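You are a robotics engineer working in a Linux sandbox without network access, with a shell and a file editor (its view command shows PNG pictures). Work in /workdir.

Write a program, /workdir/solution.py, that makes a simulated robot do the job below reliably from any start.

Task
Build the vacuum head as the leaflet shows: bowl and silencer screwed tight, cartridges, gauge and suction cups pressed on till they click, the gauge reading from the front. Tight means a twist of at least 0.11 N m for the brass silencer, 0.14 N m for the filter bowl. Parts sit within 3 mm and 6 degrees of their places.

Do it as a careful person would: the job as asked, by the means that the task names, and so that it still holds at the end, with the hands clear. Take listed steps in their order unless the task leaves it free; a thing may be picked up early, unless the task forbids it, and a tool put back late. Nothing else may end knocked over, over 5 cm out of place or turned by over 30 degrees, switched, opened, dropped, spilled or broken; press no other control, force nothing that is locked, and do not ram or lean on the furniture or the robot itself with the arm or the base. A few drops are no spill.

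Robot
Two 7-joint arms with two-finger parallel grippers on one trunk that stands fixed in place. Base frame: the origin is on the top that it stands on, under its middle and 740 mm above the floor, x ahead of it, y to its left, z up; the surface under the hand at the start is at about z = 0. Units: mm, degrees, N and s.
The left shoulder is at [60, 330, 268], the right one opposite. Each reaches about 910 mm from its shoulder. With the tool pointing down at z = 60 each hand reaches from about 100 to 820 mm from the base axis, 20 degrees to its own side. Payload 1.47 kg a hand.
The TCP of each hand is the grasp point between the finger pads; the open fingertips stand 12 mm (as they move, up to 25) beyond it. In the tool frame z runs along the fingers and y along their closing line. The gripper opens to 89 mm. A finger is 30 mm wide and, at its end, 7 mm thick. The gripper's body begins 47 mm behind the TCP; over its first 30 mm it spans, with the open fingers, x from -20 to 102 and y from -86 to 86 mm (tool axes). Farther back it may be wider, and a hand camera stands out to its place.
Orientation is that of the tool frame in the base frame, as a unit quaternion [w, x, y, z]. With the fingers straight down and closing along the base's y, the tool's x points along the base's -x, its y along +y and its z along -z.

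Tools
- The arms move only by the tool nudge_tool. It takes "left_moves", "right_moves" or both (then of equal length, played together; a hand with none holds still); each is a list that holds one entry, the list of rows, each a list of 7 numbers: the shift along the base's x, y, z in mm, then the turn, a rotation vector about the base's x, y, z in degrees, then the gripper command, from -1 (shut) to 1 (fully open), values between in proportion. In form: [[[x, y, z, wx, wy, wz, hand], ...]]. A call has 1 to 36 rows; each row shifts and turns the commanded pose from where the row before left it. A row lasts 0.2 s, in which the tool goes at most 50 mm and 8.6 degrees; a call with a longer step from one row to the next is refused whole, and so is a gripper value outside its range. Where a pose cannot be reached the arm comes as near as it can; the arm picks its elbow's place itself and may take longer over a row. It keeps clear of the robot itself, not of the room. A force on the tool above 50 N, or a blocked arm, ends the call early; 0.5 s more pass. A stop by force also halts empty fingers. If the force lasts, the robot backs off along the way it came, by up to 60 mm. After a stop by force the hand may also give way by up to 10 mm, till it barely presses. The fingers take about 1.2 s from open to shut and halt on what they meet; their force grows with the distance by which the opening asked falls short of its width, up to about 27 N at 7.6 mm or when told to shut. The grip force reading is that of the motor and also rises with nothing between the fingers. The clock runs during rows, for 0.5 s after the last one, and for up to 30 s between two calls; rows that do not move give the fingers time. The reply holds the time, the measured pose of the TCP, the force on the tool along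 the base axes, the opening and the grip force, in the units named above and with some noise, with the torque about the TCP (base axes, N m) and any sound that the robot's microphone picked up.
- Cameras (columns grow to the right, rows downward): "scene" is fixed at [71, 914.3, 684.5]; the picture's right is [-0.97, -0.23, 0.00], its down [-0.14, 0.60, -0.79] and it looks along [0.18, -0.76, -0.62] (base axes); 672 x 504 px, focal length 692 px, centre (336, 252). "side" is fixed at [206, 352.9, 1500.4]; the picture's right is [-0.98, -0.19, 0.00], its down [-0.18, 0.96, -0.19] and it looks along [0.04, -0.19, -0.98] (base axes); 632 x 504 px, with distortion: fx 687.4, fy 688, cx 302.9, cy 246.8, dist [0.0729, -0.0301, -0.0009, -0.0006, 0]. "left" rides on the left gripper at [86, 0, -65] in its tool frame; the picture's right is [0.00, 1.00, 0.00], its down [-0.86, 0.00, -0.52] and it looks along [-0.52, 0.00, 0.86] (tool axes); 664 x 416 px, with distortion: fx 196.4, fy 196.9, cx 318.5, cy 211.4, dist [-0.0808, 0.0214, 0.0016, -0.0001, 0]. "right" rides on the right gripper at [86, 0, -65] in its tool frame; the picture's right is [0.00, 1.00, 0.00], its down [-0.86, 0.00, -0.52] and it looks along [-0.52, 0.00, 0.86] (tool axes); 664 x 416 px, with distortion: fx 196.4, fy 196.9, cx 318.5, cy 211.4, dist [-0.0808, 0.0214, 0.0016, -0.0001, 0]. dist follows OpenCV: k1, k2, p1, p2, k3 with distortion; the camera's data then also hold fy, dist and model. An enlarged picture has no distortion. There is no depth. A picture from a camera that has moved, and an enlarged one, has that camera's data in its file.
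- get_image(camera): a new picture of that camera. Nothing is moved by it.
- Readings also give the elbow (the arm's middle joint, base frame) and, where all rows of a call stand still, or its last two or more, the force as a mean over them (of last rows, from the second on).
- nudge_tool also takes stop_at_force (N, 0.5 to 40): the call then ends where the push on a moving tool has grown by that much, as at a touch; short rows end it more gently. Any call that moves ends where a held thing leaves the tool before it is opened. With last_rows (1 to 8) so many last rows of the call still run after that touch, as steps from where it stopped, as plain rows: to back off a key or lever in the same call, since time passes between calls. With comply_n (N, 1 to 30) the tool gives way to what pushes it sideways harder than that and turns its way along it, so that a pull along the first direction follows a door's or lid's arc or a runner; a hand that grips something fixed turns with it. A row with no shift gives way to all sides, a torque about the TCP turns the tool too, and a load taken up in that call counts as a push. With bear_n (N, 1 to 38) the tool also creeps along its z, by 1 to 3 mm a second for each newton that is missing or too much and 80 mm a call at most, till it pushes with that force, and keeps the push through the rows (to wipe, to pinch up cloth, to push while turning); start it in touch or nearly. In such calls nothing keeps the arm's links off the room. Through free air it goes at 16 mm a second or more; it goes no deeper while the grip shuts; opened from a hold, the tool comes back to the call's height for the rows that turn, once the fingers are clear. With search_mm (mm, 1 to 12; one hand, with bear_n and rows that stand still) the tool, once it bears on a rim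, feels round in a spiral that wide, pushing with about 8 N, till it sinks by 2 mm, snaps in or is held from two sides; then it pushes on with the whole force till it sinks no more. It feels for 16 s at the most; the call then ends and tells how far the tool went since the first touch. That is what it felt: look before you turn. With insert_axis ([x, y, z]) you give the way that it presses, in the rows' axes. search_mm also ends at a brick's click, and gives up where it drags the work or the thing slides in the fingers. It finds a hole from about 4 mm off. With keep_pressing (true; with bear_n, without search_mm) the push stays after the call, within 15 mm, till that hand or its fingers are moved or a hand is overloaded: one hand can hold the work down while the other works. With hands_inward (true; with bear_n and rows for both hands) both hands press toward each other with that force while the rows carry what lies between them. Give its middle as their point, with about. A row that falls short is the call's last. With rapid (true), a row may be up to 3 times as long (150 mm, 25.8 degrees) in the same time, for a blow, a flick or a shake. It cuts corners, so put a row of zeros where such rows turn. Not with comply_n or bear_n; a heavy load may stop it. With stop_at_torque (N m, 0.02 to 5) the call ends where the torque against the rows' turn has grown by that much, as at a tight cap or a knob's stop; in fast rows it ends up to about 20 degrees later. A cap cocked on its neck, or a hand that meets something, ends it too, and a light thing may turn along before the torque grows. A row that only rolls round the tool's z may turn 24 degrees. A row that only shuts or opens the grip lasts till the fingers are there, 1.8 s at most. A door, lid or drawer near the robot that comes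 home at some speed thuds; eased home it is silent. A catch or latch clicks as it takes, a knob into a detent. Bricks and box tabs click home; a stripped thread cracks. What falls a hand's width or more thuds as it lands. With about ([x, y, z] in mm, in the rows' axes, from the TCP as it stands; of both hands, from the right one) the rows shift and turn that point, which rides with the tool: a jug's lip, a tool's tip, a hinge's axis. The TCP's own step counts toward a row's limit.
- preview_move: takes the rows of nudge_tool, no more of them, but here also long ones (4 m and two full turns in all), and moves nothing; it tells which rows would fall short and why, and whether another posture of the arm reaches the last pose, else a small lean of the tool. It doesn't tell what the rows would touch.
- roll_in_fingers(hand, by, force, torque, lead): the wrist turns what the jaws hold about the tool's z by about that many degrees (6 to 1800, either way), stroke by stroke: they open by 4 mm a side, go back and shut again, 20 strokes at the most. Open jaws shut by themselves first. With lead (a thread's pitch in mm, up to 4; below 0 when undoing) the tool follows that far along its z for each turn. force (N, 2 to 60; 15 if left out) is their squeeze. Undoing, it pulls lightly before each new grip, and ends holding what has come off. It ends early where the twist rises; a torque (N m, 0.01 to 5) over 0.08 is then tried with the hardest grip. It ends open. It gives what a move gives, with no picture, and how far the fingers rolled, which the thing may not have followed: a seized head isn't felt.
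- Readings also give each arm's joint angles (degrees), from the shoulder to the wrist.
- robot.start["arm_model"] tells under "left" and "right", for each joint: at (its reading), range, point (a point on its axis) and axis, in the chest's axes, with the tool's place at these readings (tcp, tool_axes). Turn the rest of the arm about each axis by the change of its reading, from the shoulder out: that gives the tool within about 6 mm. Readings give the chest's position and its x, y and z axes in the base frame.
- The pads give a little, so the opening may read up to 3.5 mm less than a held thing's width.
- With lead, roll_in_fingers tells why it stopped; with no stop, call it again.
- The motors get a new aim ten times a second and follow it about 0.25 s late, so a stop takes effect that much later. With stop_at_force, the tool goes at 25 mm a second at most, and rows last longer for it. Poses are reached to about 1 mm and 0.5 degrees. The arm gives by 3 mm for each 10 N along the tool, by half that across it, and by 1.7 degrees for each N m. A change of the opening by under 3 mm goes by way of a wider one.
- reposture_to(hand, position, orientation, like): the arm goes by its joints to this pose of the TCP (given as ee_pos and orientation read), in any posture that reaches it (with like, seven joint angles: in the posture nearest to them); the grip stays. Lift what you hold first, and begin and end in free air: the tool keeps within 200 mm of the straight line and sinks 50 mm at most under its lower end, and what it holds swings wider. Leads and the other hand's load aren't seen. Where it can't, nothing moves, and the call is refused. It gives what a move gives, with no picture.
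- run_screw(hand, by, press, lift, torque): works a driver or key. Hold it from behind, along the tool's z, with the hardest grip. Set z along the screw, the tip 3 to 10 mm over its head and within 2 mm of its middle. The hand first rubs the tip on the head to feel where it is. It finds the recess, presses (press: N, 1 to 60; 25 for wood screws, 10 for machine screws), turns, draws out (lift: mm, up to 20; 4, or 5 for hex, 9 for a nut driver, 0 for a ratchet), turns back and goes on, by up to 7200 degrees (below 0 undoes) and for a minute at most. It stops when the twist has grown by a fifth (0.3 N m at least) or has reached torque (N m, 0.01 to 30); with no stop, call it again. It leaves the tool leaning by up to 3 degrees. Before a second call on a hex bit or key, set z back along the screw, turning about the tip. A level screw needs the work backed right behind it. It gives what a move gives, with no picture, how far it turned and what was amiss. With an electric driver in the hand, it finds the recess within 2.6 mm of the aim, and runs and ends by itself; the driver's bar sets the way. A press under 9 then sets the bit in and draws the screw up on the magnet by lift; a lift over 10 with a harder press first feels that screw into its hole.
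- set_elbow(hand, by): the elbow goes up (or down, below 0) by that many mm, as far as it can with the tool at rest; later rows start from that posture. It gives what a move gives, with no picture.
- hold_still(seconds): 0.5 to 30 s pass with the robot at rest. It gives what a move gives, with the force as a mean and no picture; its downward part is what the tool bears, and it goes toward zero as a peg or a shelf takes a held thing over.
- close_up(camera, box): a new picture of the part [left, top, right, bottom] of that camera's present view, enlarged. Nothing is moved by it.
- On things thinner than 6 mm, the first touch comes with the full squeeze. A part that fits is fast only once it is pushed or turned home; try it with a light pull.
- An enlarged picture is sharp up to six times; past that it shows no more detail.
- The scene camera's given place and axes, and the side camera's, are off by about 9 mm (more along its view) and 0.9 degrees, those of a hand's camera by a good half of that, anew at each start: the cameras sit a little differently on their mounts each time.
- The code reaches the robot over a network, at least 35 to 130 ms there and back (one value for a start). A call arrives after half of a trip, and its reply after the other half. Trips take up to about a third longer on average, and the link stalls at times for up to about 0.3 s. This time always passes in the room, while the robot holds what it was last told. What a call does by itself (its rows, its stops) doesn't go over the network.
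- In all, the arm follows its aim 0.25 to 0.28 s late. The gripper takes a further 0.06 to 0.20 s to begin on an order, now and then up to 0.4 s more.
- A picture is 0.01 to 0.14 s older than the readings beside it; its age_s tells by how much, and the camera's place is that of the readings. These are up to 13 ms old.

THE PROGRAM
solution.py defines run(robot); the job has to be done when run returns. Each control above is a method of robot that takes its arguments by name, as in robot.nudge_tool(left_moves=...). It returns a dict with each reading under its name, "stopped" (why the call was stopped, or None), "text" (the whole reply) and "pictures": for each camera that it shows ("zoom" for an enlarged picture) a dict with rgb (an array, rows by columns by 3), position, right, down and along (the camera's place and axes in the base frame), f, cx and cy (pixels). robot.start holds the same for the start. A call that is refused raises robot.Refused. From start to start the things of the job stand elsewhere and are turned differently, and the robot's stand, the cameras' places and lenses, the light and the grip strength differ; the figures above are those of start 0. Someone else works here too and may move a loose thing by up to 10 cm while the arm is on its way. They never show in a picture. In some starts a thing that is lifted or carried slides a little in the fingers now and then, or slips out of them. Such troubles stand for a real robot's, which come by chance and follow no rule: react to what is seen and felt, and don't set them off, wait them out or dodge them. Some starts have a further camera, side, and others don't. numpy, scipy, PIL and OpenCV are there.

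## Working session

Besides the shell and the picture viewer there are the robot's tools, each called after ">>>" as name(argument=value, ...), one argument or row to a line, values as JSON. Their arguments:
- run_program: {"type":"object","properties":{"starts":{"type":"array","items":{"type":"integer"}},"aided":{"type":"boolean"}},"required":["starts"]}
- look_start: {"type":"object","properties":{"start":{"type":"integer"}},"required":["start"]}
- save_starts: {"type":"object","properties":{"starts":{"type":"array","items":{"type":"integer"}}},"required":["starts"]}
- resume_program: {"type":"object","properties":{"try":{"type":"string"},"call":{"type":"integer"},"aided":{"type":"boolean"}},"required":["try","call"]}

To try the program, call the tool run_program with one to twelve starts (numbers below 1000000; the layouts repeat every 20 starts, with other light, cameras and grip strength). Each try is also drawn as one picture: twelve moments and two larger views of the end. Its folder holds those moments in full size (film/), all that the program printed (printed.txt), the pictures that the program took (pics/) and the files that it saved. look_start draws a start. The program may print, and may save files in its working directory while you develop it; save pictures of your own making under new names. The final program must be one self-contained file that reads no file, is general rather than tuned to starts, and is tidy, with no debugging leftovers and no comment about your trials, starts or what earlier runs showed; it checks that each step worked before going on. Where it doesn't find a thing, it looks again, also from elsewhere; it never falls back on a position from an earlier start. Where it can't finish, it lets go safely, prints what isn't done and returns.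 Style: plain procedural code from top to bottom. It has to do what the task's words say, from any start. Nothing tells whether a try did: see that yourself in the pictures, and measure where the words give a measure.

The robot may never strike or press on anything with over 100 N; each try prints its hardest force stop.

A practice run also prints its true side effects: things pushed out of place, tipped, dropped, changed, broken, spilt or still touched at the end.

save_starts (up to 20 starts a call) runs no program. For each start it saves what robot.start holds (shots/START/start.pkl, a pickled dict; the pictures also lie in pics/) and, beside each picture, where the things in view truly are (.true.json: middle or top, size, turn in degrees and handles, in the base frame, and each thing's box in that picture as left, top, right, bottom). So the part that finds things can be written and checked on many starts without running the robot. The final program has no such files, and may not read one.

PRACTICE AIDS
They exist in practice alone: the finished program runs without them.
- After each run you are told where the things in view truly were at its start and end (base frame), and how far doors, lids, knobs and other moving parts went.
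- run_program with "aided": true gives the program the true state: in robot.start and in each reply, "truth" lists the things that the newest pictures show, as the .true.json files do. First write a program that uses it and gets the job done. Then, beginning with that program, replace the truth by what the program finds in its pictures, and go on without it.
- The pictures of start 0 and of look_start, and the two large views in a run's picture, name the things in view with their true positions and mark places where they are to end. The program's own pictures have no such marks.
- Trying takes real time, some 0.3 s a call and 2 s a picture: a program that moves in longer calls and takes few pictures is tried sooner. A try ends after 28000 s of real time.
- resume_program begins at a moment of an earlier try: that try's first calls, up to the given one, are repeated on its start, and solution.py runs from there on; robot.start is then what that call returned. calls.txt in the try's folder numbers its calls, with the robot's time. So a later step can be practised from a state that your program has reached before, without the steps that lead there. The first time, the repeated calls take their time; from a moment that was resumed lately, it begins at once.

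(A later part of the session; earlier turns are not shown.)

```bash
cd /workdir && cat src/30_block.py src/40_room.py src/45_finding.py
```

```text
# ---------------------------------------------------------------- the block

BLOCK_TOP = 50.0
GREEN_PORTS = ((-32.0, 68.0), (-32.0, 4.0))
GAUGE_PORT, SILENCER_PORT, FILTER_PORT = (-30.0, -64.0), (34.0, -35.0), (30.0, 45.0)
POSTS = ((37.0, 135.0), (-37.0, 135.0), (37.0, -135.0), (-37.0, -135.0))
RINGS = [(port, 13.5) for port in GREEN_PORTS] + [(GAUGE_PORT, 10.5), (SILENCER_PORT, 12.0)]
MOUNT_SPREAD = np.array([4.0, 4.0, 8.0, 0.7, 0.7, 0.7, 0.1])


def block_likeness(view, block):
    """From 0 to 1: a dark top with a light ring round the gauge's port and the filter's."""
    grid = np.array([[x, y, BLOCK_TOP] for x in (-50, 0, 50) for y in (-150, -100, -10, 100, 150)])
    light = contrast(view)[0]
    pixels = project(view, apply(block, grid))
    top = nearest(light, pixels)
    plain = in_picture(view, pixels) & (np.abs(top / np.median(top) - 1) < 0.35) & (top < 0.8)
    rings = []
    for port, radius in ((GAUGE_PORT, 9.0), (FILTER_PORT, 16.0)):
        band = [circle([*port, BLOCK_TOP], radius + wider, 16)[0] for wider in np.arange(-5, 9)]
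        rings.append(np.mean(nearest(light, project(view, apply(block, band))).max(0) > 1.4 * np.median(top)))
    return plain.mean() * np.mean(rings)


def block_in(view):
    """The block's rough pose from its two green rings, with its likeness."""
    green = cv2.dilate(colour_mask(view, "green").astype(np.uint8), np.ones((3, 3)))
    _, _, stats, _ = cv2.connectedComponentsWithStats(green)
    middles = stats[1:, :2] + (stats[1:, 2:4] - 1) / 2
    spots = on_plane(view, middles[stats[1:, 4] >= 20], BLOCK_TOP)
    best = (0.0, None)
    for first in spots:
        for second in spots:
            if abs(np.linalg.norm(first - second) - 64.0) < 8.0:
                block = frame(yaw=heading(first - second) - 90.0)
                block[:2, 3] = ((first + second) / 2 - apply(block, [*np.mean(GREEN_PORTS, 0), 0]))[:2]
                best = max(best, (block_likeness(view, block), block), key=lambda found: found[0])
    return best


def ring_edges(view, block, search, reach):
    """Finds each ring within search mm of its place, and its edge within reach mm of that."""
    found = []
    for port, radius in RINGS:
        points, tangents = circle([*port, BLOCK_TOP], radius, 40)
        pixels, normals = picture_normals(view, apply(block, points), tangents @ block[:3, :3].T)
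        scale = pixels_per_mm(view, apply(block, points[0]))
        shifts = square_of_shifts(search * scale, 1.5)
        match = edge_strength(view, pixels + shifts[:, None], normals, 2.0).mean(1)
        found.append((points, normals, *nearest_edges(view, pixels + shifts[match.argmax()], normals, reach * scale)))
    return [np.concatenate(column) for column in zip(*found)]


def fit_rings(views, block):
    """Sets the camera's mounting error from the rings; gives the block's pose and the share that fits."""
    hand = views[0].hand
    guess = np.r_[cell.mount_error[hand], block[:2, 3], heading(block[:3, 0])]

    def placed(values):
        return frame([*values[7:9], 0.0], values[9])

    def misfit(values):
        return np.concatenate([((project(view, apply(placed(values), points), values[:7]) - edges)
                                * normals).sum(1) * weight for view, (points, normals, edges, weight) in seen]
                              + [values[:7] / MOUNT_SPREAD])

    for search, reach in ((24.0, 2.0), (6.0, 1.5), (0.0, 1.0), (0.0, 1.0)):
        seen = [(view, ring_edges(view, placed(guess), search, reach)) for view in views]
        guess = least_squares(misfit, guess, loss="soft_l1", f_scale=0.4).x
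        cell.mount_error[hand] = guess[:7]
    weights = np.concatenate([edges[3] for _, edges in seen])
    return placed(guess), np.mean(weights * (np.abs(misfit(guess)[:-7]) < 0.8))


def square_of_shifts(reach, step):
    steps = np.arange(-round(reach / step), round(reach / step) + 1) * step
    return np.stack(np.meshgrid(steps, steps), -1).reshape(-1, 2)


# ---------------------------------------------------------------- what stands in the way

RACK_X, RACK_HOLES = -145.0, (78.0, 30.0, -18.0, -74.0)
LEAFLET_HALF_WIDTH, LEAFLET_SLOPE = 210.0, np.tan(np.radians(60.0))


def prism(pose, x, y, half_x, half_y, radius, top, slope=0.0):
    """An upright box with rounded edges that stands on the table; its top may rise along x."""
    return [*apply(pose, [x, y, 0.0])[:2], *pose[:2, 0], half_x, half_y, radius, top, slope]


def prism_of(part):
    """An upright prism round a part."""
    kind, flat = part.kind, frame(middle_of(part) * [1, 1, 0], yaw_of(part.pose))
    points = apply(np.linalg.inv(flat) @ part.pose, kind.rims[0])
    if kind is BAR or abs(part.pose[2, 2]) > 0.98:
        return prism(flat, 0, 0, *kind.core, kind.radius, points[:, 2].max())
    return prism(flat, 0, 0, *np.abs(points[:, :2]).max(0), 0.0, points[:, 2].max())


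def block_prism():
    return prism(cell.block, 0, 0, 62, 160, 0, BLOCK_TOP)


def rack_prism():
    return prism(cell.block, RACK_X, 0, 16, 100, 0, 22)


def furniture():
    """The leaflet, the wall behind it and the robot's own stand."""
    base = np.eye(4)
    things = [prism(cell.leaflet, 95, 0, 95, LEAFLET_HALF_WIDTH, 0, 95 * LEAFLET_SLOPE + 3, LEAFLET_SLOPE),
              prism(cell.block, 420, 0, 50, 900, 0, 900),
              prism(base, 0, 0, 0, 0, 53, 70), prism(base, 0, 0, 77, 29, 0, 124), prism(base, 0, 0, 0, 0, 22, 600)]
    for shoulder in cell.shoulder.values():
        things += [prism(base, *shoulder[:2], 0, 0, 67, 14), prism(base, *shoulder[:2], 0, 0, 52, 330)]
    return things


def fixtures():
    """All that stays where it is: the furniture, the rack, the block and the parts fitted to it."""
    block = cell.block
    return (furniture() + [block_prism(), prism(block, 0, 0, 65, 186, 0, 6), rack_prism(),
                           prism(block, RACK_X, 0, 17, 123, 0, 6), prism(block, *FILTER_PORT, 0, 0, 18, 57),
                           prism(block, *FILTER_PORT, 0, 0, 6, 73)]
            + [prism(block, *post, 0, 0, 5, 120) for post in POSTS] + [prism_of(part) for part in cell.fitted])


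def distances(prisms, points):
    """From each point to the nearest prism; below 0 inside one."""
    x, y, cos, sin, half_x, half_y, radius, top, slope = np.array(prisms, np.float32).T
    points = np.asarray(points, np.float32)
    dx, dy = points[..., :1] - x, points[..., 1:2] - y
    along = dx * cos + dy * sin
    out_x, out_y = np.abs(along) - half_x, np.abs(dy * cos - dx * sin) - half_y
    beside = np.hypot(np.maximum(out_x, 0), np.maximum(out_y, 0)) + np.minimum(np.maximum(out_x, out_y), 0) - radius
    above = (points[..., 2:] - top - slope * along) / np.hypot(1, slope)
    return (np.hypot(np.maximum(beside, 0), np.maximum(above, 0)) + np.minimum(np.maximum(beside, above), 0)).min(-1)


def hand_boxes(gap):
    """The gripper as boxes in the tool frame, each as its lowest and highest corner."""
    tip, boxes = finger_reach(gap), []
    for side in (1, -1):
        for half_x, thick, front, back in ((15, 8, 0, 7), (15, 14, 7, 40), (15, 26, 38, 48), (10, 42, 48, 85)):
            boxes.append([[-half_x, side * gap / 2, tip - back], [half_x, side * (gap / 2 + thick), tip - front]])
    boxes += [[[-20, -52, -77], [20, 52, -47]], [[-32, -52, -150], [32, 52, -77]],
              [[-52, -18, -130], [-20, 18, -77]], [[30, -6, -125], [72, 6, -78]],
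              [[70, -15, -92], [104, 15, -54]], [[-40, -40, -285], [40, 40, -150]]]
    return np.sort(np.array(boxes, float), axis=1)


def hand_points(gap):
    """Points along the edges of the gripper's boxes."""
    points = []
    for low, high in hand_boxes(gap):
        spacing = 6.0 if high[2] > -20 else 12.0 if high[2] > -100 else 25.0
        axes = [np.linspace(a, b, int(np.ceil((b - a) / spacing)) + 1) for a, b in zip(low, high)]
        grid = np.stack(np.meshgrid(*axes), -1).reshape(-1, 3)
        points.append(grid[((grid == low) | (grid == high)).sum(1) >= 2])
    return np.concatenate(points)


def hidden(view, points, prisms):
    """Which points are out of the picture, or behind a prism or the hand's own fingers."""
    eye = camera_pose(view)[0][:3, 3]
    probes = points[:, None] + np.arange(3.0, 200.0, 7.0)[:, None] * unit(eye - points)[:, None]
    before_eye = np.arange(3.0, 200.0, 7.0) < np.linalg.norm(eye - points, axis=1)[:, None]
    behind = ((distances(prisms, probes) < -0.5) & before_eye).any(1)
    start, end = apply(np.linalg.inv(view.tool), eye), apply(np.linalg.inv(view.tool), points)
    crossings = (hand_boxes(view.gap + 1.0)[:9, :, None] - start) / (end - start + 1e-9)
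    enters, leaves = crossings.min(1).max(-1), crossings.max(1).min(-1)
    fingers = ((enters < leaves) & (enters < 1.0) & (leaves > 0.0)).any(0)
    return behind | fingers | ~in_picture(view, project(view, points))


def paint(view, prisms, margin):
    """The pixels that these prisms cover."""
    mask = np.zeros(view.rgb.shape[:2], np.uint8)
    pose = camera_pose(view)[0]
    for x, y, cos, sin, half_x, half_y, radius, top, slope in prisms:
        ring = circle([0, 0, 0], radius + margin, 16)[0]
        ring = ring + np.sign(ring + 1e-6) * [half_x, half_y, 0]
        ring = np.concatenate([ring + share * (np.roll(ring, 1, 0) - ring) for share in np.arange(8) / 8])
        points = np.concatenate([ring + np.outer(top + margin + slope * ring[:, 0], UP) * share
                                 for share in np.linspace(0, 1, 9)])
        points = apply(frame([x, y, 0], heading([cos, sin])), points)
        ahead = points[unit(points - pose[:3, 3]) @ pose[:3, 2] > 0.2]
        if len(ahead) > 2:
            cv2.fillConvexPoly(mask, cv2.convexHull(project(view, ahead).astype(np.int32)), 1)
    return mask > 0


def find_leaflet(views):
    """The middle of the leaflet's foot: where its outline has paper inside and table outside."""
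    sides = [[[s / LEAFLET_SLOPE, side * (LEAFLET_HALF_WIDTH + out), s] for side in (1, -1)
              for s in np.arange(10.0, 130.0, 15.0)] for out in (-5.0, 5.0)]
    foot = [[[x, y, z] for y in np.arange(-195.0, 200.0, 30.0)] for x, z in ((3.0, 5.0), (-6.0, 0.0))]
    inside, outside = np.array(foot[0] + sides[0]), np.array(foot[1] + sides[1])

    def best_of(centre, shifts, yaws):
        shifts, best = np.column_stack([shifts, np.zeros(len(shifts))]), (-1.0, None)
        for yaw in yaws:
            votes = np.zeros(len(shifts))
            for view in views:
                paper = colour_mask(view, "plain")
                pixels = [project(view, apply(frame(centre, yaw), edge) + shifts[:, None]) for edge in (inside, outside)]
                votes += (nearest(paper, pixels[0]) & ~nearest(paper, pixels[1]) & in_picture(view, pixels[0])).sum(1)
            best = max(best, (votes.max(), frame(centre + shifts[votes.argmax()], yaw)), key=lambda found: found[0])
        return best[1]

    rough = best_of(apply(cell.block, [170, 0, 0]), square_of_shifts(110.0, 5.0), np.arange(-24.0, 25.0, 2.0))
    return best_of(rough[:3, 3], square_of_shifts(8.0, 1.0), yaw_of(rough) + np.arange(-2.0, 2.1, 0.5))


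# ---------------------------------------------------------------- finding parts in a picture

SURE, LIKELY = 0.62, 0.4  # how well a part has to match a picture
RACKED = {CARTRIDGE: 4.0, GAUGE: 4.0, SILENCER: 10.0}  # the height of a foot in the rack


def floor_at(spot):
    return BLOCK_TOP if distances([block_prism()], spot * [1, 1, 0]) < 0 else 0.0


def floors_under(view, seed, kind, tilt):
    """The heights at which a part seen at this pixel may rest: table, rack hole or block."""
    floors = [z for z in (0.0, BLOCK_TOP) if floor_at(on_plane(view, seed, z + 20.0)) == z]
    if tilt == 0 and kind in RACKED and distances([rack_prism()], on_plane(view, seed, 40.0) * [1, 1, 0]) < 6.0:
        floors.append(RACKED[kind])
    return floors


def at_rest(kind, spot, yaw=0.0, tilt=0.0, floor=0.0):
    """A part's pose as it rests with its middle over the spot."""
    pose = frame(yaw=yaw, tilt=tilt)
    pose[:2, 3] = spot[:2] - pose[:2, 2] * kind.height / 2
    pose[2, 3] = floor - (kind.rims[0] @ pose[2, :3]).min()
    return pose


def lowest_z(kind, pose):
    return apply(pose, kind.rims[0])[:, 2].min()


def eye_in(view, pose):
    return apply(np.linalg.inv(pose), camera_pose(view)[0][:3, 3])


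def seen_outline(view, kind, pose, prisms=None):
    """The part's edge points in its own frame, with their pixels and normals, and the share in sight."""
    points, tangents = outline(kind, eye_in(view, pose))
    open_to_view = np.ones(len(points), bool) if prisms is None else ~hidden(view, apply(pose, points), prisms)
    points, tangents = points[open_to_view], tangents[open_to_view]
    return (points, *picture_normals(view, apply(pose, points), tangents @ pose[:3, :3].T), open_to_view.mean())


def colour_match(view, kind, pose, shifts, prisms=None):
    """For each shift in the picture, the share of the part's surface that has the right colour."""
    points, normals, colours = kind.skin
    eye = eye_in(view, pose)
    facing = (unit(eye - points) * normals).sum(1) - 0.25
    seen = (facing > 0) & ~shaded(kind, points, eye)
    if prisms is not None:
        seen[seen] = ~hidden(view, apply(pose, points[seen]), prisms)
    pixels, colours, facing = project(view, apply(pose, points[seen])), colours[seen], facing[seen]
    right = np.zeros(len(shifts))
    for colour in set(colours):
        right += nearest(colour_mask(view, colour), pixels[colours == colour] + shifts[:, None]) @ facing[colours == colour]
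    return right / max(facing.sum(), 1.0)


def blur_for(view, pose, mm):
    return max(float(round(mm * pixels_per_mm(view, pose[:3, 3]))), 1.0)


def edge_match(view, kind, pose, prisms):
    """From 0 to 1: how much of the part's outline the picture shows at this pose."""
    _, pixels, normals, in_sight = seen_outline(view, kind, pose, prisms)
    if in_sight < 0.25:
        return 0.0
    neighbours = (np.linalg.norm(pixels - pixels[:, None], axis=2) < 2.5 * pixels_per_mm(view, pose[:3, 3])).sum(1)
    edges = np.average(edge_strength(view, pixels, normals, blur_for(view, pose, 0.4)), weights=1.0 / neighbours)
    return edges * min(in_sight / 0.7, 1.0)


def likeness(view, kind, pose, prisms):
    """From 0 to 1: how well the picture shows such a part at this pose, by edges and colours."""
    return edge_match(view, kind, pose, prisms) * colour_match(view, kind, pose, np.zeros((1, 2)), prisms)[0]


def fit_outline(view, kind, pose_of, spread, prisms, reaches=(3.0, 1.5, 1.0)):
    """The pose, out of the family pose_of(values), whose outline lies on the picture's edges."""
    values = np.zeros(len(spread))
    for reach in reaches:
        points, pixels, normals, _ = seen_outline(view, kind, pose_of(values), prisms)
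        if len(points) < 12:
            break
        scale = pixels_per_mm(view, pose_of(values)[:3, 3])
        edges, weight = nearest_edges(view, pixels, normals, max(reach * scale, 1.5))

        def misfit(trial):
            apart = ((project(view, apply(pose_of(trial), points)) - edges) * normals).sum(1) / scale
            return np.r_[apart * weight, trial / spread]

        values = least_squares(misfit, values, loss="soft_l1", f_scale=0.3, max_nfev=12).x
    return pose_of(values)


def refined(view, kind, pose, prisms):
    """The resting part near this pose that fits the picture best."""
    spot, yaw, tilt = apply(pose, UP * kind.height / 2), yaw_of(pose), round(tilt_of(pose))
    floor = lowest_z(kind, pose)
    pose = fit_outline(view, kind, lambda v: at_rest(kind, spot + [v[0], v[1], 0], yaw + v[2], tilt, floor),
                       [50.0, 50.0, 100.0], prisms)
    return SimpleNamespace(kind=kind, pose=pose, score=likeness(view, kind, pose, prisms), dial=0.0)


def pinpointed(view, part):
    """Like refined, but tried from all sides, so that no neighbouring edge is taken for the right one."""
    prisms = fixtures()
    return max((refined(view, part.kind, shifted(part.pose, [*shift, 0.0]), prisms)
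                for shift in square_of_shifts(1.5, 1.5)), key=lambda found: found.score)


def rough_match(view, kind, seed, yaw, tilt, floor):
    """The best place near the seed pixel for a part that lies this way, and how well it fits."""
    spot = on_plane(view, seed, floor + (0.7 * kind.height if tilt == 0 else kind.radius))
    pose = at_rest(kind, spot, yaw, tilt, floor)
    scale = pixels_per_mm(view, spot)
    shifts = square_of_shifts((40.0 if kind is BAR else 16.0) * scale, 1.6 * scale)
    colour = colour_match(view, kind, pose, shifts)
    some = np.argsort(-colour)[:120]
    _, pixels, normals, _ = seen_outline(view, kind, pose)
    match = colour[some] * edge_strength(view, pixels + shifts[some, None], normals, blur_for(view, pose, 1.0)).mean(1)
    moved = on_plane(view, project(view, spot) + shifts[some[match.argmax()]], spot[2])
    return match.max(), shifted(pose, moved - spot)


def can_be_there(part):
    """Whether the part stands in a hole of the rack, or rests clear of the fixtures."""
    floor, middle = lowest_z(part.kind, part.pose), middle_of(part)
    if 1.0 < floor < 20.0:
        holes = apply(cell.block, [[RACK_X, y, 0.0] for y in RACK_HOLES])
        return np.linalg.norm((holes - middle)[:, :2], axis=1).min() < 8.0
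    return (abs(floor - floor_at(middle)) < 1.0 and middle[0] > 0.0
            and distances(fixtures(), apply(part.pose, part.kind.rims[0]) + 3.0 * UP).min() > -4.0)


def part_at(view, seed, kinds, prisms):
    """The part of these kinds that best explains the picture at the seed pixel, if any does."""
    ways = [(kind, tilt, floor) for kind in kinds for tilt in kind.tilts
            for floor in floors_under(view, seed, kind, tilt)]
    best = None
    for kind, tilt, floor in sorted(ways, key=lambda way: way[1]):
        if tilt and best and best.score > SURE:
            break
        yaws = np.arange(0, 180, 5) if kind is BAR else np.arange(0, 360, 15) if tilt % 180 else [0]
        fit, pose = max((rough_match(view, kind, seed, yaw, tilt, floor) for yaw in yaws), key=lambda m: m[0])
        if fit > LIKELY / 2:
            part = refined(view, kind, pose, prisms)
            part.score -= 0.04 * bool(tilt) + (0.15 if kind.key == "plain" else 0.05) * (floor == BLOCK_TOP)
            if part.score > (best.score if best else LIKELY) and can_be_there(part):
                best = part
    return best


def dial_heading(view, pose):
    """Where the gauge's red needle points, about the gauge's own axis."""
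    face = square_of_shifts(16.0, 0.2)
    face = face[np.linalg.norm(face, axis=1) < 16.0]
    pixels = project(view, apply(pose, np.column_stack([face, np.full(len(face), GAUGE.height)])))
    colours = view.rgb.astype(np.float32)
    redness = sample(colours[..., 0], pixels) - sample(colours[..., 1], pixels)
    redness -= np.median(redness)
    weights = np.maximum(redness - 0.4 * redness.max(), 1e-9)
    along = np.linalg.eigh(np.cov(face.T, aweights=weights))[1][:, 1]
    return heading(along * np.sign(along @ (weights @ face)))


def parts_in(view, kinds):
    """All loose parts of these kinds that the picture shows."""
    prisms, found = fixtures(), []
    ignored = paint(view, furniture() + [prism_of(part) for part in cell.fitted], 2.0)
    fittings = paint(view, [rack_prism(), prism(cell.block, RACK_X, 0, 17, 123, 0, 5),
                            prism(cell.block, 0, 0, 65, 186, 0, 5)], 2.0)
    block = paint(view, [block_prism()], 2.0)
    scale = pixels_per_mm(view, on_plane(view, np.array(view.rgb.shape[1::-1]) / 2, 20.0))
    for key in dict.fromkeys(kind.key for kind in kinds):
        mask = colour_mask(view, key) & ~ignored
        seeds = []
        if key == "plain":
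            mask &= np.where(block, colour_mask(view, "bright"), ~fittings)
            mask &= ~paint(view, [prism_of(part) for part in found], 0.0)
            seeds.append(project(view, apply(cell.block, [RACK_X, RACK_HOLES[3], 36.0])))
        amount = cv2.GaussianBlur(mask.astype(np.float32), (0, 0), 6.0 * scale, borderType=cv2.BORDER_CONSTANT)
        peaks = (amount > 0.2) & (amount >= cv2.dilate(amount, np.ones((int(20 * scale) | 1,) * 2)))
        seeds += list(cv2.connectedComponentsWithStats(peaks.astype(np.uint8))[3][1:])
        for seed in seeds:
            spot = on_plane(view, seed, 20.0)
            known = found and distances([prism_of(part) for part in found], spot * [1, 1, 0]) < 0
            if not known and spot[0] > 0 and abs(spot[1]) < 900 and not hidden(view, (spot + 35 * UP)[None], furniture())[0]:
                part = part_at(view, seed, [kind for kind in kinds if kind.key == key], prisms)
                if part:
                    found.append(part)
    for part in found:
        if part.kind is GAUGE:
            part.dial = dial_heading(view, part.pose)
    return distinct(found)


def distinct(parts):
    """Of parts that would take up the same room, the best seen."""
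    kept = []
    for part in sorted(parts, key=lambda part: -part.score):
        if not kept or distances([prism_of(other) for other in kept], middle_of(part) * [1, 1, 0]) > 4.0:
            kept.append(part)
    return kept
```

```bash
cd /workdir && cat src/50_travel.py src/55_survey.py src/60_planning.py
```

```text
# ---------------------------------------------------------------- moving about

def obstacles(but=None):
    return fixtures() + [prism_of(part) for part in cell.parts if part is not but]


def clear_route(hand, start, goal, gap, load=None, but=None):
    """The lowest route on which the hand, and the part that it holds, pass well over everything."""
    points = hand_points(gap)[::3]
    if load:
        points = np.concatenate([points, apply(load.held, load.kind.rims[0][::4])])
    prisms = obstacles(but) if cell.leaflet is not None else None
    for height in (125.0, 170.0, 215.0, 265.0, 320.0) if prisms else (215.0,):
        poses = route(hand, start, goal, height, 30.0 if load else 42.0)
        level_part = [pose for pose in poses if pose[2, 3] > height - 1.0]
        if not prisms:
            return poses
        room = np.array([distances(prisms, apply(pose, points)).min() for pose in level_part])
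        at_ends = min(distances(prisms, apply(at_height(end, 320.0), points)).min() for end in (start, goal))
        if room.min() > min(22.0, at_ends - 1.0):
            break
    return poses


def travel(hand, goal, gap=None):
    """Moves the hand to the goal over all that stands on the table."""
    load = cell.holding[hand]
    opening = load.kind.width if load else max(cell.gap[hand], gap or 0.0)
    if not follow(hand, clear_route(hand, cell.aim[hand], goal, opening, load), gap):
        raise Trouble("the %s arm was stopped: %s" % (hand, cell.reply["stopped"]))
    if np.linalg.norm(measured(hand)[:3, 3] - goal[:3, 3]) > 10.0:
        cell.tangled.add(hand)
        raise Trouble("the %s arm fell short" % hand)
    lift_elbow(hand)


def rest_pose(hand):
    outward = 60.0 * SIDE[hand]
    return tool_frame(cell.shoulder[hand] * [1, 1, 0] + 300.0 * level(outward) + UP * 215.0, outward)


def untangle(hand):
    """Takes the arm by its joints to its plain posture, high up at its own side."""
    glide(hand, at_height(cell.aim[hand], 350.0), 20.0)
    high = at_height(rest_pose(hand), 350.0)
    x, y, z, w = map(float, Rotation.from_matrix(high[:3, :3]).as_quat())
    cell.tangled.discard(hand)
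    command("reposture_to", hand=hand, position=[*map(float, high[:3, 3])], orientation=[w, x, y, z],
            like=[-60.0, -35.0, 0.0, 130.0, 0.0, 85.0, 0.0])
    cell.aim[hand] = measured(hand)


def park(hand):
    """Takes the arm out to its own side."""
    if np.linalg.norm(cell.aim[hand][:3, 3] - rest_pose(hand)[:3, 3]) > 20.0:
        try:
            travel(hand, rest_pose(hand))
        except Trouble:
            untangle(hand)


def work_with(hand):
    """Sends the other arm aside and takes the block's place as this arm has measured it."""
    park("left" if hand == "right" else "right")
    cell.hand, cell.block = hand, cell.block_for.get(hand, cell.block)


def viewpoint(hand, spot, height, yaw):
    """The pose nearest to this one, fingers down, that the arm takes with ease."""
    out = (spot - cell.shoulder[hand]) * [1, 1, 0]
    radius = np.clip(np.linalg.norm(out), 250.0, 740.0 - 0.38 * height)
    return tool_frame(cell.shoulder[hand] * [1, 1, 0] + radius * unit(out) + UP * height,
                      heading(out) + np.clip(wrap(yaw - heading(out)), -135.0, 135.0))


# ---------------------------------------------------------------- looking round

STOCK = {ELEMENT: 1, SILENCER: 1, BOWL: 1, CARTRIDGE: 2, GAUGE: 1, SLEEVE: 4, BAR: 2, CUP: 4}
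LOOKOUTS = ((-30, 30), (-30, 300), (70, 90), (-170, 140), (120, 330), (-170, 360), (0, 520))


def find_block():
    """Sets the block's rough pose from the first pictures, or else from new ones."""
    score, block = max((block_in(view_of(hand, cell.lens[hand])) for hand in HANDS), key=lambda found: found[0])
    for hand, y in [(hand, y * SIDE[hand]) for y in (0.0, 250.0, 480.0) for hand in HANDS]:
        if score > 0.6:
            break
        work_with(hand)
        travel(hand, viewpoint(hand, np.array([380.0, y, 0.0]), 350.0, 90.0 * SIDE[hand]))
        score, block = block_in(look(hand, np.array([380.0, y, 0.0]), 300.0))
    if score <= 0.6:
        raise Trouble("the block was not found")
    cell.block = block


def calibrate(hand):
    """Looks at the block's rings from four sides to learn the camera's mounting and the block's pose."""
    for more in (0.0, 25.0):
        views = []
        for y, height, turn in ((0, 150, -120), (-110, 165, -40), (0, 250, 40), (110, 165, 120)):
            spot = apply(cell.block, [0, -y * SIDE[hand], 0])
            yaw = heading(spot - cell.shoulder[hand]) - SIDE[hand] * (turn - more)
            travel(hand, viewpoint(hand, spot, height + more, yaw))
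            views.append(look(hand, apply(cell.block, UP * BLOCK_TOP), 105.0))
        cell.mount_error[hand] = np.zeros(7)
        block, agreeing = fit_rings(views, cell.block)
        if agreeing > 0.75:
            cell.block = cell.block_for[hand] = block
            return
    raise Trouble("the block's rings were not made out")


def overview(hand, spot):
    """A wide picture of the table round the spot."""
    work_with(hand)
    travel(hand, viewpoint(hand, spot, 340.0, 90.0 * SIDE[hand]), FULL_GAP)
    return look(hand, apply(measured(hand), [10.0, 0.0, 340.0]), 235.0)


def lookout(hand, x, y):
    return apply(cell.block, [x, y * SIDE[hand], 0.0])


def still_loose(kind):
    in_hand = [load for load in cell.holding.values() if load]
    return STOCK[kind] - sum(part.kind is kind for part in cell.fitted + in_hand)


def known(kind):
    return [part for part in cell.parts if part.kind is kind]


def take_stock(view):
    """Brings the list of loose parts up to date with a picture."""
    fresh, prisms = parts_in(view, [kind for kind in KINDS if still_loose(kind)]), fixtures()
    older = []
    for part in cell.parts:
        same = [new for new in fresh if new.kind is part.kind and np.linalg.norm(middle_of(new) - middle_of(part)) < 12]
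        others = prisms + [prism_of(other) for other in cell.parts if other is not part]
        gone = (seen_outline(view, part.kind, part.pose, others)[3] > 0.8
                and refined(view, part.kind, part.pose, others).score < 0.6 * LIKELY)
        if not same and not gone:
            older.append(part)
    cell.parts = distinct(fresh + older)
    ranked = sorted(cell.parts, key=lambda part: -part.score - 0.1 * any(part is new for new in fresh))
    cell.parts = [part for kind in KINDS for part in [p for p in ranked if p.kind is kind][:still_loose(kind)]]
    return fresh


def search(kinds, near=None):
    """Looks from one place after another, first where a part was last, till all of these kinds are seen."""
    hands = sorted(HANDS, key=lambda hand: hand != cell.hand)
    spots = [(hand, lookout(hand, *spot)) for some in (LOOKOUTS[:2], LOOKOUTS[2:]) for hand in hands for spot in some]
    for hand, spot in ([] if near is None else [(cell.hand, near)]) + spots:
        if all(sum(part.score > LIKELY + 0.05 for part in known(kind)) >= still_loose(kind) for kind in kinds):
            return
        take_stock(overview(hand, spot))


def look_round():
    """Finds the block, the leaflet and the loose parts."""
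    find_block()
    views = []
    for hand in ("right", "left"):
        work_with(hand)
        calibrate(hand)
        views += [overview(hand, lookout(hand, *spot)) for spot in LOOKOUTS[:2]]
    cell.leaflet = find_leaflet(views)
    for view in views:
        take_stock(view)
    search(KINDS)


# ---------------------------------------------------------------- choosing a grip

SLACK = 14.0  # how much wider than a part the fingers come down
LEAST_ROOM = 2.5


def grip_on(kind, tilt, pitch, aside=0.0):
    """The part's pose in the tool frame when it rests at this tilt and is gripped at this pitch."""
    pose = at_rest(kind, np.zeros(3), 0.0, tilt)
    hold = apply(pose, UP * kind.hold) + [aside, 0.0, 0.0]
    depth = min(14.0 if tilt else 8.0, hold[2] - 2.0)
    corner = -12.0 * np.clip(pitch / 45.0, -1, 1)
    tool = tool_frame([0, 0, 0], 0.0, pitch)
    above_lowest = (15.0 - abs(corner)) * abs(np.sin(np.radians(pitch)))
    tool[:3, 3] = hold - apply(tool, [corner, 0.0, finger_reach(kind.width)]) + UP * (above_lowest - depth)
    return np.linalg.inv(tool) @ pose


def grips_between(kind, from_tilt, to_tilt):
    """The grips worth trying for a move from one way of resting to another."""
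    lying = [tilt for tilt in (from_tilt, to_tilt) if tilt % 180]
    if lying:
        pitches = (0, 20, -20) if from_tilt == to_tilt else (45, -45, 40, -40, 50, -50)
        return [grip_on(kind, side * lying[0], pitch) for side in (1, -1) for pitch in pitches]
    asides = (0, 20, -20) if kind is BAR else (0,)
    return [grip_on(kind, from_tilt, pitch, aside) for pitch in (0, 15, -15, 30, -30) for aside in asides]


def crowding(tool, points, prisms):
    """A cost for how near the hand comes to things; infinite if it would touch."""
    points = apply(tool, points)
    room = distances(prisms, points)
    if room.min() < LEAST_ROOM or points[:, 2].min() < 1.0:
        return np.inf
    near = np.maximum(14.0 - room, 0.0) ** 2
    return near.max() / 20.0 + near.sum() / 500.0


def strain(hand, tool):
    """A cost for how near the arm comes to the ends of its range; infinite beyond them."""
    arm, longest = posture(hand, tool), posture(hand, at_height(tool, max(tool[2, 3] + 50.0, 190.0))).span
    if (arm.span < 115.0 or longest > 645.0 or abs(arm.last_joint) > 170.0
            or distances(furniture()[:2], arm.wrist) < 55.0):
        return np.inf
    return ((max(220.0 - arm.span, 0.0) / 30.0) ** 2 + (max(longest - 580.0, 0.0) / 30.0) ** 2
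            + (max(abs(arm.last_joint) - 100.0, 0.0) / 25.0) ** 2 + abs(yaw_and_pitch(tool)[1]) / 12.0)


def stances(kind, pose, held, prisms, spins=None):
    """The ways to have the hand at a part with this grip: (spin about its axis, tool pose, cost for each hand)."""
    if spins is None:
        spins = (0, 180) if kind is BAR or abs(pose[2, 2]) < 0.9 else range(0, 360, 15)
    points = hand_points(kind.width + SLACK)
    prisms = [p for p in prisms if distances([p], at_height(pose, 0.0)[:3, 3]) < 260.0]
    found = []
    for spin in spins:
        tool = pose @ frame(yaw=spin) @ np.linalg.inv(held)
        costs = {hand: strain(hand, tool) if tool[2, 2] < -0.6 else np.inf for hand in HANDS}
        if min(costs.values()) < np.inf:
            near = crowding(tool, points, prisms)
            found.append((spin, tool, {hand: cost + near for hand, cost in costs.items()}))
    return found


def moves_for(part, goals, aligned):
    """All ways to take the part to one of the goals; aligned, the gauge must end reading from the front."""
    kind, prisms, moves = part.kind, obstacles(but=part), []
    for held in grips_between(kind, abs(round(tilt_of(part.pose))), abs(round(tilt_of(goals[0])))):
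        picks = [pick for pick in stances(kind, part.pose, held, prisms) if min(pick[2].values()) < np.inf]
        for goal in goals if picks else []:
            places = None if aligned else stances(kind, goal, held, prisms)
            for spin, grasp, pick_cost in picks:
                for goal_spin, release, place_cost in (
                        stances(kind, goal, held, prisms, [spin + FRONT_DIAL - part.dial]) if aligned else places):
                    turn = abs(wrap(yaw_and_pitch(release)[0] - yaw_and_pitch(grasp)[0])) / 200.0
                    way = np.linalg.norm(release[:3, 3] - grasp[:3, 3]) / 200.0
                    doubt = 10.0 * max(0.5 - part.score, 0.0) + abs(held[0, 3]) / 10.0 * (kind is BAR)
                    moves += [SimpleNamespace(hand=hand, part=part, held=held, grasp=grasp, release=release,
                                              goal=goal @ frame(yaw=goal_spin),
                                              cost=pick_cost[hand] + place_cost[hand] + turn + way + doubt
                                              + 0.7 * (hand != cell.hand))
                              for hand in HANDS if pick_cost[hand] + place_cost[hand] < np.inf]
    return moves


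def over(tool):
    """The pose above a grip from which the part is looked at."""
    return shifted(tool, UP * 70.0)


def first_feasible(moves, entry):
    """The cheapest move that the robot says it can make; moves like one that it cannot are passed over."""
    moves = sorted(moves, key=lambda move: move.cost)
    for hand in dict.fromkeys(move.hand for move in moves):
        work_with(hand)
        failed = []
        for move in moves:
            if len(failed) >= 14:
                break
            if move.hand != hand or any(np.allclose(end, bad, atol=0.2) for end in (move.grasp, move.release)
                                        for bad in failed):
                continue
            kind, hover = move.part.kind, shifted(move.release, UP * entry)
            load = SimpleNamespace(kind=kind, held=move.held)
            way = clear_route(hand, cell.aim[hand], over(move.grasp), kind.width + SLACK)
            way += line(over(move.grasp), move.grasp, 25.0)
            if not reachable(hand, way):
                failed.append(move.grasp)
                continue
            way += clear_route(hand, move.grasp, hover, kind.width, load, move.part) + line(hover, move.release, 25.0)
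            if reachable(hand, way):
                return move
            failed.append(move.release)
    return None


def free_spots(seat, but=None):
    """A few roomy places on the table from which an arm can go on to the seat."""
    spots = np.array([[x, y, 0.0] for x in np.arange(180.0, 600.0, 30.0) for y in np.arange(-450.0, 680.0, 30.0)])
    room = distances(obstacles(but), spots)
    reach = np.array([np.linalg.norm((spots - cell.shoulder[hand])[:, :2], axis=1) for hand in HANDS
                      if np.linalg.norm((seat[:3, 3] - cell.shoulder[hand])[:2]) < 670.0])
    cost = (np.linalg.norm(spots - seat[:3, 3], axis=1) + 5.0 * np.maximum(90.0 - room, 0.0)
            + 1000.0 * ((room < 45.0) | ~((reach > 260.0) & (reach < 590.0)).any(0)))
    chosen = []
    for spot in spots[np.argsort(cost)]:
        if len(chosen) < 4 and all(np.linalg.norm(spot - other) > 130.0 for other in chosen):
            chosen.append(spot)
    return chosen


def resting_places(kind, tilt, spots):
    yaws = range(0, 360, 45) if tilt % 180 or kind is BAR else [0]
    return [at_rest(kind, spot, yaw, tilt) for spot in spots for yaw in yaws]


def next_move(step):
    """Straight to the seat if that can be done; else to a free spot, standing if possible, else lying."""
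    kind, seat = step.kind, seat_of(step)
    standing = [part for part in known(kind) if part.pose[2, 2] > 0.99]
    move = first_feasible([move for part in standing for move in moves_for(part, [seat], kind is GAUGE)],
                          step.entry + HOVER)
    if move:
        move.to_seat = True
        return move
    for tilt in kind.tilts[:2]:
        moves = []
        for part in known(kind):
            rests = abs(round(tilt_of(part.pose)))
            lies = rests if tilt and rests % 180 else tilt
            if rests - lies < 180:
                moves += moves_for(part, resting_places(kind, lies, free_spots(seat, part)), False)
        move = first_feasible(moves, HOVER)
        if move:
            move.to_seat = False
            return move
    return None
```

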